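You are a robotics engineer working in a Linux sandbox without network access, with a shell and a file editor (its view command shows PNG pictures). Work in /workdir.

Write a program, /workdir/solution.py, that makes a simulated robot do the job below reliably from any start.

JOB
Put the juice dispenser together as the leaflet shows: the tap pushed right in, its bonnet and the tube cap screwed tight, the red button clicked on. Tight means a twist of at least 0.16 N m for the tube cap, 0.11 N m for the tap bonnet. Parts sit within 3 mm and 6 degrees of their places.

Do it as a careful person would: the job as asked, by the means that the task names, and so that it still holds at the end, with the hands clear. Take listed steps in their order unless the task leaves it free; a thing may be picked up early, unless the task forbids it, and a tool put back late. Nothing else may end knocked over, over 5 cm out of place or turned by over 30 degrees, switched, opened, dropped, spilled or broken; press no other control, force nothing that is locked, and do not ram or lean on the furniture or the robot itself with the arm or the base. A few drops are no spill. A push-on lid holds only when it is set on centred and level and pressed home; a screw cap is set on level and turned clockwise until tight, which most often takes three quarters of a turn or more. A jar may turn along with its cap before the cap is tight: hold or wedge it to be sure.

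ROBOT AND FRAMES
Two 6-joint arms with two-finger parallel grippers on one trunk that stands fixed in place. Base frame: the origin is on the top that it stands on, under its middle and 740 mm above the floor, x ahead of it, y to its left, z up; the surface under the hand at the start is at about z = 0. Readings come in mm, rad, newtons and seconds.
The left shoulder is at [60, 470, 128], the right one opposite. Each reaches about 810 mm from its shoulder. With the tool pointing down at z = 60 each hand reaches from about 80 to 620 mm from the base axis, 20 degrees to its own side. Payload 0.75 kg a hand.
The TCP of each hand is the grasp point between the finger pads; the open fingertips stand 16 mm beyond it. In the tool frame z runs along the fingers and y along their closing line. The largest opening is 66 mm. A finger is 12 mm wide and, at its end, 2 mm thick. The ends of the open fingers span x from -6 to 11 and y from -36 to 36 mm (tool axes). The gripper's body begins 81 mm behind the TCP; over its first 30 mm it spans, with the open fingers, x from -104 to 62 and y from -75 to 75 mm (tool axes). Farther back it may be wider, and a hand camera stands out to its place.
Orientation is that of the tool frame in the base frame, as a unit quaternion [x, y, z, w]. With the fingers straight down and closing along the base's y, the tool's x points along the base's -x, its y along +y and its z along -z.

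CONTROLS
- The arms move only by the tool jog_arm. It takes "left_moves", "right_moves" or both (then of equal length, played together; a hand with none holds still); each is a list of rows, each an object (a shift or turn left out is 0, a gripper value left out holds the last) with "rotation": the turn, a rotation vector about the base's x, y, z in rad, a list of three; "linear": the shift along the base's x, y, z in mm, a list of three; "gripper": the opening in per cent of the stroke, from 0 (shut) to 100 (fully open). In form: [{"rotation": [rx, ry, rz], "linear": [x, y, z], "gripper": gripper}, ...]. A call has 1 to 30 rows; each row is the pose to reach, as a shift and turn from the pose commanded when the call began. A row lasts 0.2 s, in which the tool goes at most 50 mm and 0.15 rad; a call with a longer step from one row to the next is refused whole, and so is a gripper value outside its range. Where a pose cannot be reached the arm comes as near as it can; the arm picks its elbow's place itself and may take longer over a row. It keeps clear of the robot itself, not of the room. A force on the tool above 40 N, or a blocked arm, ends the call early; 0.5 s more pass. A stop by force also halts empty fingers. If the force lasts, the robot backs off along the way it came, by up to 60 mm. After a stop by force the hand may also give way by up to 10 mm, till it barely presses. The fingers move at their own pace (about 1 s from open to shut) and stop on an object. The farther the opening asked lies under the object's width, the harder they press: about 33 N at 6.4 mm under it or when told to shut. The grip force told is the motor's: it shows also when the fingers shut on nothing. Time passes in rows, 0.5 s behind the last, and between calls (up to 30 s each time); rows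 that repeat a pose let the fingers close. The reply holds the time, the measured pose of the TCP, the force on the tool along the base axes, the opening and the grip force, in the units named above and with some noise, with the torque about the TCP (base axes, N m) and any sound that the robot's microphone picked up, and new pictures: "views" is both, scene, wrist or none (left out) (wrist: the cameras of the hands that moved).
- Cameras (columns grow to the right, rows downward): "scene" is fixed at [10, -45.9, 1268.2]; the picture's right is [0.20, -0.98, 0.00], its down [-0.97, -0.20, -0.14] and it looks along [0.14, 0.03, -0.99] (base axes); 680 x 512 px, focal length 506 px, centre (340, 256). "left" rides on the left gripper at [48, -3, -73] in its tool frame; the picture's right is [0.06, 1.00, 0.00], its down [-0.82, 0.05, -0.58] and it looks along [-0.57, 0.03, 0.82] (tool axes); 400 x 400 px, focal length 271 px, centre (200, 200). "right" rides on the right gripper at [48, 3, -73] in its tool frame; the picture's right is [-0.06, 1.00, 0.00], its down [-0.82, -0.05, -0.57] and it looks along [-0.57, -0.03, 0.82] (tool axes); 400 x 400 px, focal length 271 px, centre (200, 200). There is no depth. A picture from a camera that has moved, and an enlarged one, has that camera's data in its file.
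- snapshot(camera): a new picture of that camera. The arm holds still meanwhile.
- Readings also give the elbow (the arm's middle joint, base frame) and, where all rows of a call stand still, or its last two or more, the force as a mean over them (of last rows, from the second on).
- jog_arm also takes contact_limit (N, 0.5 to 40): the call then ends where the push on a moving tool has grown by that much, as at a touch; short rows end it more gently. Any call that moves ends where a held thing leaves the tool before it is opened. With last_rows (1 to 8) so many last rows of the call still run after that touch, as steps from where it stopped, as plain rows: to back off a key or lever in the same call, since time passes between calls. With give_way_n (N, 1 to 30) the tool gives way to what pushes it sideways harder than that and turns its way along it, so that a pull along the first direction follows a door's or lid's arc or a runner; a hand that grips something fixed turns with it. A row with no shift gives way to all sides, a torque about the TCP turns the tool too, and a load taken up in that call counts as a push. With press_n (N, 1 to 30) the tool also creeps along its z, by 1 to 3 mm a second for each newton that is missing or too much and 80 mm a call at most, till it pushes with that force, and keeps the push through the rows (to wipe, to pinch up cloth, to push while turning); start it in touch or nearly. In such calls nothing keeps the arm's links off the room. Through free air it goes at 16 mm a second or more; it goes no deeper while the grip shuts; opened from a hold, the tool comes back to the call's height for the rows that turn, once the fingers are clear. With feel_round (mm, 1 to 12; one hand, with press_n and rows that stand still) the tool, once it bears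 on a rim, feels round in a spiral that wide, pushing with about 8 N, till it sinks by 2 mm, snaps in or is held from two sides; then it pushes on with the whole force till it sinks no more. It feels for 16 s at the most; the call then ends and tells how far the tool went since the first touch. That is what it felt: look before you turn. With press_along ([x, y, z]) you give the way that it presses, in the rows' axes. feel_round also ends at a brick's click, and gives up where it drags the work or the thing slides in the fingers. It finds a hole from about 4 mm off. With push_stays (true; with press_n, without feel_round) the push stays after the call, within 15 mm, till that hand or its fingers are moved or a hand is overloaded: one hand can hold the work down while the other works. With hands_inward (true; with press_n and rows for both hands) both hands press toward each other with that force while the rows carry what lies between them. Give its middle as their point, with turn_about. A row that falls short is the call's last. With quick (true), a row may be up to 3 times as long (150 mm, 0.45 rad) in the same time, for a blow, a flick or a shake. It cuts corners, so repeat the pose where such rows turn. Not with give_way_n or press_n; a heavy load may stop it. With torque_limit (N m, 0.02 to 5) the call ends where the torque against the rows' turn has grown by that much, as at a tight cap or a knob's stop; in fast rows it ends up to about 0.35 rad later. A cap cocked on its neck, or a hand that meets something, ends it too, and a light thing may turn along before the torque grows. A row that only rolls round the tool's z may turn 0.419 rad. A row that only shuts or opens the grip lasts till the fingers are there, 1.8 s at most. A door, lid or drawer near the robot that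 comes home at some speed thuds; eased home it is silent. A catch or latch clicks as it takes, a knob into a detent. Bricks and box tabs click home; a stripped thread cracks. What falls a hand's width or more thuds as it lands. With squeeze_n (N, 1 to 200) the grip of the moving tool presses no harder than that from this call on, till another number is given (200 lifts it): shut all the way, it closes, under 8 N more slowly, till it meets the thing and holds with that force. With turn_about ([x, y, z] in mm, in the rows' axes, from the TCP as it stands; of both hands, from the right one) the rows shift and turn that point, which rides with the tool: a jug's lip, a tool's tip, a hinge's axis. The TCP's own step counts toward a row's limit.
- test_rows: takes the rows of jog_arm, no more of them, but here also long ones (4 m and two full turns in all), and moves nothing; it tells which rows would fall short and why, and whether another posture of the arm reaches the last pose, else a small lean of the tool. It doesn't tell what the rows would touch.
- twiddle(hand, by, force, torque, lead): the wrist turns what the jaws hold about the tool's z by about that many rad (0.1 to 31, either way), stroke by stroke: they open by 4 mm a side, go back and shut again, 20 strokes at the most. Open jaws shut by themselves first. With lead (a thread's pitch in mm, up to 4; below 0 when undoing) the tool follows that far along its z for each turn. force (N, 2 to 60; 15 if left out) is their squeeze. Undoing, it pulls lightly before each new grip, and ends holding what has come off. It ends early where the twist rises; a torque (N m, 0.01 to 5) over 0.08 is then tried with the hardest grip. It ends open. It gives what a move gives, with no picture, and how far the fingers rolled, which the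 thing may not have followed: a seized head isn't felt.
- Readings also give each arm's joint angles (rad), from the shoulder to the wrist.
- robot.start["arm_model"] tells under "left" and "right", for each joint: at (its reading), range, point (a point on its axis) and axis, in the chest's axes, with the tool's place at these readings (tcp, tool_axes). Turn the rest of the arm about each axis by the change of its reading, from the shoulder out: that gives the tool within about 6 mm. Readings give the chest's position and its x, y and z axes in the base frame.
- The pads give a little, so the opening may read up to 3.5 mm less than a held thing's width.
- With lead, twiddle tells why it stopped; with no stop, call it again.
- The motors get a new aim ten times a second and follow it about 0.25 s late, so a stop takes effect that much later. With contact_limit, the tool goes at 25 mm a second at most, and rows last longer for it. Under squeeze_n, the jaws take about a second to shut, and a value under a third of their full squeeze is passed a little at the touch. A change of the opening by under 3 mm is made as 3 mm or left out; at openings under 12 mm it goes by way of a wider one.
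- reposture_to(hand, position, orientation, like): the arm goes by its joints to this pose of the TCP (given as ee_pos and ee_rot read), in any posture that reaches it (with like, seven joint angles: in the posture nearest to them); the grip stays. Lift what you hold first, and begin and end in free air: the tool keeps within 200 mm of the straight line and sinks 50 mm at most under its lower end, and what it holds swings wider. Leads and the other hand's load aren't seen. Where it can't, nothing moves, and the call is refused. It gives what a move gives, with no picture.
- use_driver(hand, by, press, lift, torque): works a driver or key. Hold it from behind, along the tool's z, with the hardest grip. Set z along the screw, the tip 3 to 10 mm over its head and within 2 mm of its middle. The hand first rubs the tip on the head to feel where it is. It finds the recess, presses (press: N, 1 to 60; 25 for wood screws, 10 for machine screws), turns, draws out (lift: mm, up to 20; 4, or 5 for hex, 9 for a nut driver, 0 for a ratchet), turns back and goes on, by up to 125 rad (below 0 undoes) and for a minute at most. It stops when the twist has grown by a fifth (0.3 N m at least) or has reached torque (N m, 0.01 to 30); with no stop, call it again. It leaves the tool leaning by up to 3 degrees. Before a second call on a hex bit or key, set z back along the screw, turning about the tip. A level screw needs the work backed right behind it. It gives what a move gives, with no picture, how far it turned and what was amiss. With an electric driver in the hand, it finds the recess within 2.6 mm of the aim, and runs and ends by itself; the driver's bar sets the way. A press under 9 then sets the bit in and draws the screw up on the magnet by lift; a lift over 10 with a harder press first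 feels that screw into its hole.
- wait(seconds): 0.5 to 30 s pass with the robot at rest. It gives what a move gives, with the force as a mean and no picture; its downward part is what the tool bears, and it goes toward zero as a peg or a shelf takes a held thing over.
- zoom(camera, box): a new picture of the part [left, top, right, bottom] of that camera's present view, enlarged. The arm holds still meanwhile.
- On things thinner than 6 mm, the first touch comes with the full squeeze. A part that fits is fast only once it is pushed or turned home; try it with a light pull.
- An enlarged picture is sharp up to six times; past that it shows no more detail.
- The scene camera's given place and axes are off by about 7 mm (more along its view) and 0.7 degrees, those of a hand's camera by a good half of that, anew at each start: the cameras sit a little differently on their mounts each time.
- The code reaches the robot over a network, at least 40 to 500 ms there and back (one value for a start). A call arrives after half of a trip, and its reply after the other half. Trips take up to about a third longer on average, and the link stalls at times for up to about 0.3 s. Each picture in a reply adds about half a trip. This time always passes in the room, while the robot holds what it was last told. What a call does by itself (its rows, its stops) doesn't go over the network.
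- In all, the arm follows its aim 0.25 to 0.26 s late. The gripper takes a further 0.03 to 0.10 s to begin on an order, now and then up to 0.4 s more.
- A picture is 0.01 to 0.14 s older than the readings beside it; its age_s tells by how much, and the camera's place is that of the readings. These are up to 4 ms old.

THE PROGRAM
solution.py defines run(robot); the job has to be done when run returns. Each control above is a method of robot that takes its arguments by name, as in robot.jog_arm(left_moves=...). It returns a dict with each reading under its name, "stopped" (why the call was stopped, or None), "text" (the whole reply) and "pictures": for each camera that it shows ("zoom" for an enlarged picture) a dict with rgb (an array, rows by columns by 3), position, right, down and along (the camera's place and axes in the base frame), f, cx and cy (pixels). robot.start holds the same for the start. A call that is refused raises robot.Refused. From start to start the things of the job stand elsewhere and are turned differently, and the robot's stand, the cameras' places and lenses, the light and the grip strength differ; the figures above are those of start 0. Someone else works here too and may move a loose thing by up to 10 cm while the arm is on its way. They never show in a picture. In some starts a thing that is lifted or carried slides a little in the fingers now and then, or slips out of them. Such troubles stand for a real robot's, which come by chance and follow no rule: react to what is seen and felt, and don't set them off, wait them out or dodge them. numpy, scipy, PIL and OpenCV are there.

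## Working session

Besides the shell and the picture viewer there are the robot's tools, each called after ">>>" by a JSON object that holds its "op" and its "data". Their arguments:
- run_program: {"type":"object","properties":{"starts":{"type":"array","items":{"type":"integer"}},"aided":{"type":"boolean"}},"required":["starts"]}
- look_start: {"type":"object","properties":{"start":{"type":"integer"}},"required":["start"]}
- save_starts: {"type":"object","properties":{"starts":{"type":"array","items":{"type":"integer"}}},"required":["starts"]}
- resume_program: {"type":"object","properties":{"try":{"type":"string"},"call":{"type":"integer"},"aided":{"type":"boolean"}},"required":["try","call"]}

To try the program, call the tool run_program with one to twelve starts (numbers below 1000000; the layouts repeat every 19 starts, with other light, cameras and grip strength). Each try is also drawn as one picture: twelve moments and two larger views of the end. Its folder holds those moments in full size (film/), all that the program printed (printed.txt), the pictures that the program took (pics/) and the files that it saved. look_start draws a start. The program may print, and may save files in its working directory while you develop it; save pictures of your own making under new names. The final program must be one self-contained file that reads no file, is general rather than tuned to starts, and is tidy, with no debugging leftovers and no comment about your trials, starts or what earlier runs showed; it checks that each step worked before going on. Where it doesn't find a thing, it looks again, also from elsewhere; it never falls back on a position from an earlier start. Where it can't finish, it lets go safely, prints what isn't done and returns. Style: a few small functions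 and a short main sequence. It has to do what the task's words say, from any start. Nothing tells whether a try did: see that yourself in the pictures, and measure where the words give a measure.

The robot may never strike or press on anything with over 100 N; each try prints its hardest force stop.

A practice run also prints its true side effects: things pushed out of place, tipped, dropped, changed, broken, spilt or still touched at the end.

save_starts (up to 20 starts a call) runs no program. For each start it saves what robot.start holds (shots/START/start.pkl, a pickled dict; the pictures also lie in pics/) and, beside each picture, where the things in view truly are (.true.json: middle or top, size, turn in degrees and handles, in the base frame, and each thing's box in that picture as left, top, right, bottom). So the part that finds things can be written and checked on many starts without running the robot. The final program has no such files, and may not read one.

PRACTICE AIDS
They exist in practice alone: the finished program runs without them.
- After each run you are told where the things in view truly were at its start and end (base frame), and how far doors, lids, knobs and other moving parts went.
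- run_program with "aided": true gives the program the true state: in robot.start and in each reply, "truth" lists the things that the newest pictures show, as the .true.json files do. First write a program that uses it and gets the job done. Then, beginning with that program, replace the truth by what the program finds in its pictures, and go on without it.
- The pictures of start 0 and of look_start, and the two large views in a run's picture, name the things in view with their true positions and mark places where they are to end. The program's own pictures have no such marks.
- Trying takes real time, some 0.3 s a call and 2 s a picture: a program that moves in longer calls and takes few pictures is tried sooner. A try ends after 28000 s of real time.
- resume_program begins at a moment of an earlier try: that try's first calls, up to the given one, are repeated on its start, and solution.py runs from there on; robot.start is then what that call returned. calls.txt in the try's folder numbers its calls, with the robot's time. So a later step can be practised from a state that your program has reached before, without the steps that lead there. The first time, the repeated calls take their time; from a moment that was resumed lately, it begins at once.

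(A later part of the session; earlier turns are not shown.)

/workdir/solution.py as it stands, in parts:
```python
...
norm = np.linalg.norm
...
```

```bash
cd /workdir; cmp solution.py runs/112_start416/solution.py && echo same-as-run; python3 - <<'EOF'
import numpy as np
np.set_printoptions(precision=1,suppress=True,linewidth=200)
D={412:[(242,63,91),(320,64),(321,64),(197,62),(208,61),(296,62),(196,61),(197,61),(319,62),(320,63),(196,61)],
413:[(207,64,-98),(130,74),(131,75),(250,58),(240,58),(152,70),(251,57),(250,57),(129,73),(128,74),(251,57)],
414:[(208,64,-88),(131,59),(131,59),(251,66),(241,65),(153,61),(253,66),(252,65),(130,60),(129,61),(253,66)],
415:[(201,75,-95),(123,82),(123,83),(245,71),(235,72),(146,80),(246,71),(246,70),(124,82),(123,82),(246,71)],
416:[(209,62,-91),(131,63),(131,63),(253,63),(242,60),(153,60),(253,60),(253,60),(130,60),(129,61),(253,60)],
417:[(207,64,-88),(129,61),(129,61),(250,66),(240,64),(151,61),(251,65),(251,64),(128,60),(127,60),(251,65)],
418:[(248,68,95),(325,74),(324,76),(204,65),(215,66),(303,72),(204,65),(203,65),(326,74),(327,75),(204,65)],
419:[(205,60,-88),(126,58),(125,59),(250,60),(238,59),(149,57),(249,60),(249,59),(127,56),(126,56),(249,60)],
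420:[(236,58,89),(313,57),(314,58),(191,59),(202,57),(290,56),(190,58),(190,57),(313,55),(314,56),(190,58)],
421:[(235,58,90),(313,56),(313,57),(192,58),(201,58),(290,57),(190,58),(190,57),(312,57),(312,57),(190,58)],
422:[(205,60,-91),(127,62),(127,63),(249,60),(239,59),(151,61),(251,59),(250,58),(128,61),(127,62),(251,59)],
423:[(206,61,-84),(129,53),(130,52),(250,66),(239,63),(151,56),(251,64),(250,63),(128,54),(127,55),(251,64)]}
R=[]
for k,v in D.items():
    a=np.radians(v[0][2]); M=np.array([[np.cos(a),np.sin(a)],[-np.sin(a),np.cos(a)]])
    R.append((np.array(v[1:])-v[0][:2])@M.T)
R=np.array(R); m=np.c_[np.zeros(10),[-77.8,-77.8,44.3,33.1,-55.3,44.3,44.3,-78,-79,44.3]]
E=R-m; par=[None,0,None,None,3,3,3,4,4,5]
print('    pan grid block tank tap tube lid bonnet button cap   (against the stand | against the part it sits in) tap-tank')
for k,e,r in zip(D,E,R): print(k,np.linalg.norm(e,axis=1),np.array([np.linalg.norm(e[i]-(0 if p is None else e[p])) for i,p in enumerate(par)]),round(np.linalg.norm(r[4]-r[3]),1))
EOF
grep -n "zoom" runs/112_start416/calls.txt | awk '{printf "%s ", $0}' | sed 's/[0-9]*://g; s/\.[0-9] s zoom/;/g'
```

```text
same-as-run
    pan grid block tank tap tube lid bonnet button cap   (against the stand | against the part it sits in) tap-tank
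412 [0.4 1.3 0.7 1.7 2.4 2.1 1.4 2.6 1.7 2.1] [0.4 1.  0.7 1.7 0.7 0.8 0.3 0.5 0.7 0. ] 88.0
413 [0.8 1.1 0.9 1.4 1.7 0.8 1.2 2.  1.3 0.8] [0.8 1.4 0.9 1.4 0.6 0.6 1.2 0.5 0.9 0. ] 88.8
414 [2.4 2.4 1.4 0.2 1.1 0.9 0.6 1.3 0.2 0.9] [2.4 0.  1.4 0.2 1.  1.  0.4 0.4 0.9 0. ] 88.1
415 [0.5 1.3 0.2 1.  0.2 0.9 1.4 0.7 0.7 0.9] [0.5 1.  0.2 1.  1.  0.2 1.  0.6 0.6 0. ] 89.4
416 [0.4 0.4 1.8 1.4 3.  1.3 1.3 3.5 2.6 1.3] [0.4 0.  1.8 1.4 1.7 0.3 0.3 0.5 0.7 0. ] 89.0
417 [0.4 0.4 1.4 1.2 1.3 0.6 1.6 1.7 1.6 0.6] [0.4 0.  1.4 1.2 0.7 0.6 0.4 0.4 0.4 0. ] 89.1
418 [0.9 1.9 0.9 0.9 0.8 0.9 1.2 0.9 0.3 0.9] [0.9 2.2 0.9 0.9 1.7 0.2 0.8 0.4 1.  0. ] 88.2
419 [1.4 2.8 1.7 2.2 1.3 1.6 2.6 1.3 1.2 1.6] [1.4 1.4 1.7 2.2 1.3 0.6 0.4 0.7 0.7 0. ] 89.0
420 [0.9 1.4 0.7 1.8 1.7 1.9 2.5 1.9 1.2 1.9] [0.9 1.4 0.7 1.8 0.7 1.1 0.8 0.7 0.5 0. ] 88.0
421 [2.  1.  1.3 0.9 1.  0.7 1.2 1.4 2.2 0.7] [2.  1.  1.3 0.9 1.2 0.2 1.  0.7 1.7 0. ] 89.0
422 [0.7 1.7 0.8 1.  1.3 1.7 1.4 1.1 1.2 1.7] [0.7 1.  0.8 1.  0.6 0.8 0.8 0.5 0.7 0. ] 88.0
423 [0.4 1.6 0.4 1.5 0.8 1.9 2.6 1.2 2.3 1.9] [0.4 1.4 0.4 1.5 2.2 0.9 1.2 0.6 1.5 0. ] 88.3
121 317; 123 323; 126 335; 535 981; 537 989; 539 995; 569 1051; 571 1056; 574 1069; 611 1128; 614 1138; 616 1144; 698 1328; 700 1334; 704 1351; 734 1399; 736 1407; 739 1422; 763 1468; 766 1474; 799 1514; 801 1519; 805 1537; 833 1589; 836 1593; 853 1613; 864 1626; 885 1657; 887 1664; 889 1670; 894 1689; 896 1691; 1068 1956; 1070 1963; 1073 1976; 1100 2027; 1103 2033; 1132 2071; 1136 2087; 1138 2093; 1155 2144; 1157 2151; 1161 2167; 1176 2219; 1179 2229; 1182 2243; 1198 2291; 1201 2301; 1204 2315; 1219 2366; 1222 2377; 1226 2393; 1309 2541; 1311 2545; 1314 2558; 1477 2825; 1479 2833; 1481 2837; 1485 2851; 1487 2859; 1491 2876; 1494 2890; 1521 2920; 1523 2928; 1527 2944; 1530 2957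; 1556 2987; 1558 2996; 1562 3012; 
```

View /workdir/runs/112_start416/film.png

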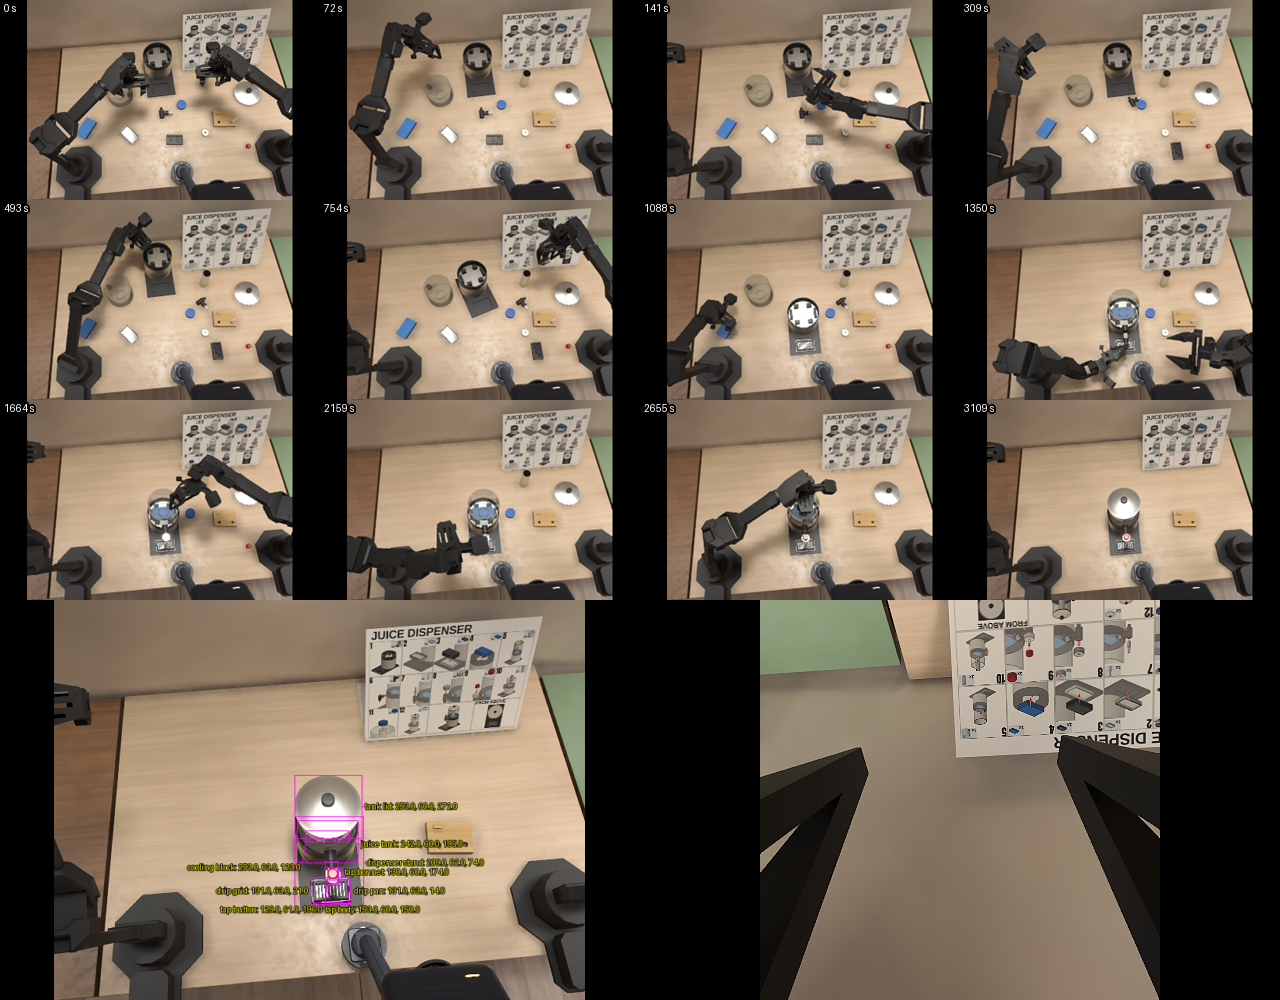

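```bash
cd /workdir; python3 - <<'EOF'
import glob,cv2,numpy as np
def pics(run):
    d='/workdir/runs/112_start%d'%run
    calls=[l.split() for l in open(d+'/calls.txt')]
    c=[(int(x[0]),x[3]) for x in calls if x[3] in('snapshot','zoom')]
    fs=sorted((f for f in glob.glob(d+'/pics/*.png') if not f.split('/')[-1].startswith('000')),key=lambda f:int(f.split('/')[-1].split('_')[0]))
    return [(n,k,f) for (n,k),f in zip(c,fs)]
def tile(f,t):
    im=cv2.resize(((cv2.imread(f)/255.)**.7*255).astype(np.uint8),(230,230),interpolation=cv2.INTER_AREA); cv2.putText(im,t,(3,16),0,.5,(255,0,255),1,cv2.LINE_AA); return im
ims=[]
for r in range(412,424):
    n,k,f=[p for p in pics(r) if p[1]=='zoom'][-1]; ims.append(tile(f,'%d #%d'%(r,n)))
ims+=[tile(f,'416 #%d'%n) for n,k,f in pics(416) if n in(121,123,126,1132,1136,1138)]
ims+=[tile(f,'412 #%d'%n) for n,k,f in [p for p in pics(412) if p[1]=='zoom'][:6]]
cv2.imwrite('/workdir/pics/final_closeups.png',np.vstack([np.hstack(ims[i:i+6]) for i in range(0,24,6)]))
EOF
grep -n "#" solution.py | grep -v -- "-----" | cut -c1-170; grep -n "print(" solution.py
```

```text
268:# A part's origin is the middle of its foot. The stand's lies under its column and
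269:# the tap's where its two axes cross. The front of stand, tank and tap is their -y.
307:# How well the edges of the fainter parts show, compared with those of the others.
309:# Moves after which a part looks much as before.
341:# What is looked for on the table, large things first: in which poses it is tried, and where it shows which colour.
360:# Where steel parts that have fallen over show a sheen.
369:# A part's width in the fingers, the tool poses that grasp it, and the turns that leave it the same.
388:# These grasps serve only to move the tap and a fallen plunger about on the table, and to stand other fallen parts up.
402:# Where a picture was taken from: the arm's side, its joints, and the camera's pose in the tool frame.
450:        # An edge that runs away from the camera keeps only as many points as it has room for.
601:        # The dark mouth shows only from in front of it.
743:# Cross-sections of a finger: z, lowest x, highest x, inner and outer face beyond the half gap.
747:# Spheres (x, y, z, radius) that stand for the gripper's body and its cameras.
752:# The room around its own base that an arm keeps out of.
754:# Errors that are not steered against, in free air and where the work itself guides the tool.
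756:# How far each joint trails its command: by friction, and by more friction and sag for each mm of the hand's lever.
958:# What may have become of a grip: how far the thing has slid and swung, how much it has moved besides, and how unlikely that is.
1165:# Postures from which a hand overlooks its half of the table.
1170:# The parts that their own hand sees badly, with the point on them that the other hand looks at.
1445:# A way to carry a thing: its effort, the arm, the tool's pose on the thing, and the thing's turn at the goal.
1642:# Where a part ends in its parent, and how much it can shift there. The heights are counted from that place along the
1643:# way out: where the hand looks, where the part meets the opening, how far it is slid in freely, and where it is left.
1644:# Then the push that takes it there (with none, it drops the last bit), and the things that guide it.
1673:        # A fitted tap shows better than the clear tank how that is turned.
1894:# Where the left hand reaches tap and tube from straight above, with the stand's front toward the robot or away from it.
1898:# The point of the stand about which its friction on the table acts, and how far that friction is spread.
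1977:    # The tank has play in the stand, so its rim may be nearer to the tap than it was seen.
2131:    # The tap comes out easily, so the hand must not move outward any more.
2226:            print(f'{thing.name}: {trouble}')
2260:        print(f'Stopped: {trouble}. Not done:', ', '.join(step[0] for step in to_do))
```

View /workdir/pics/final_closeups.png

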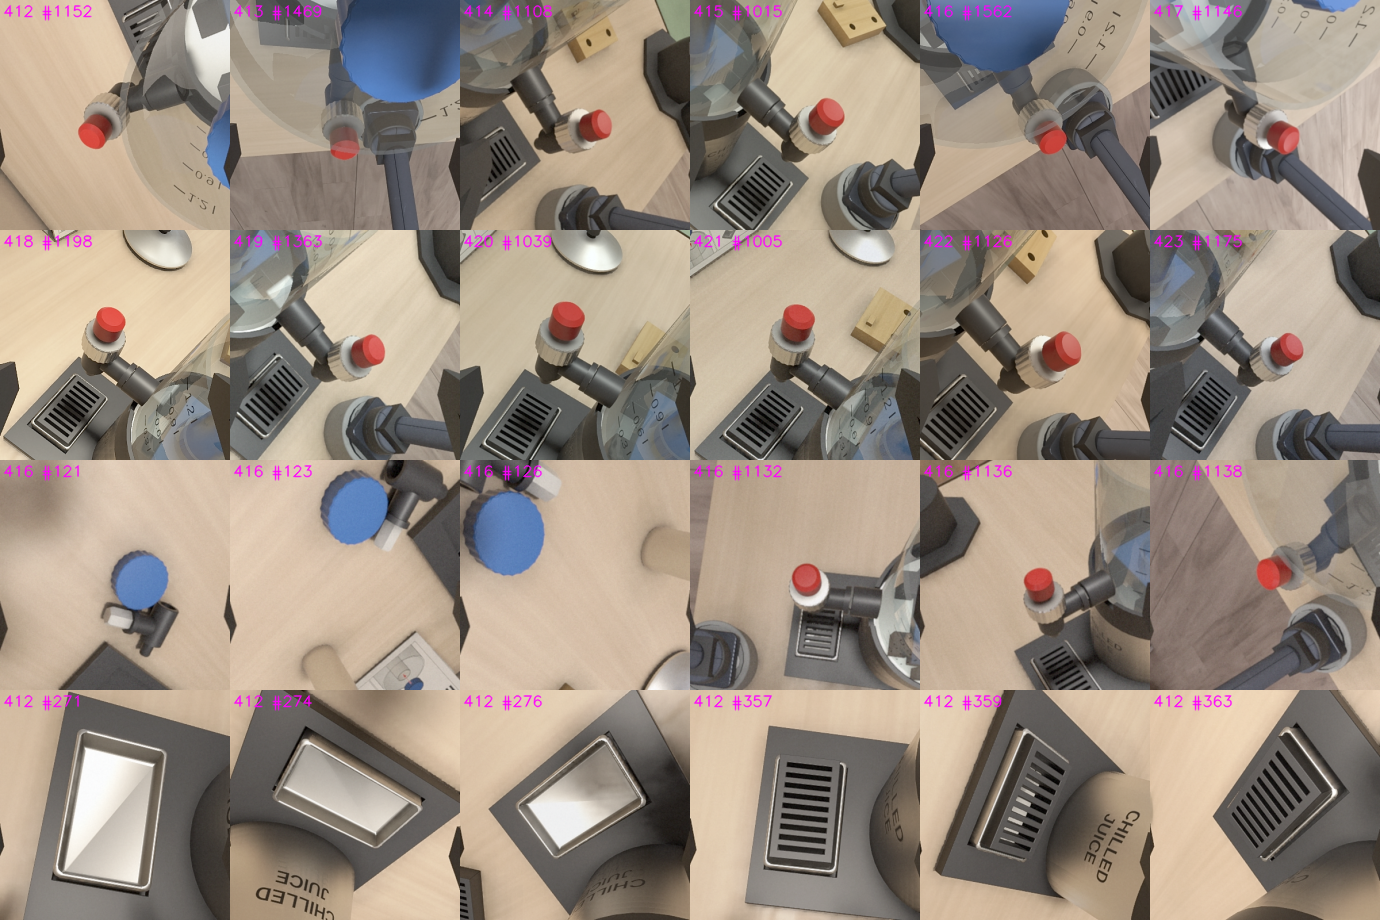

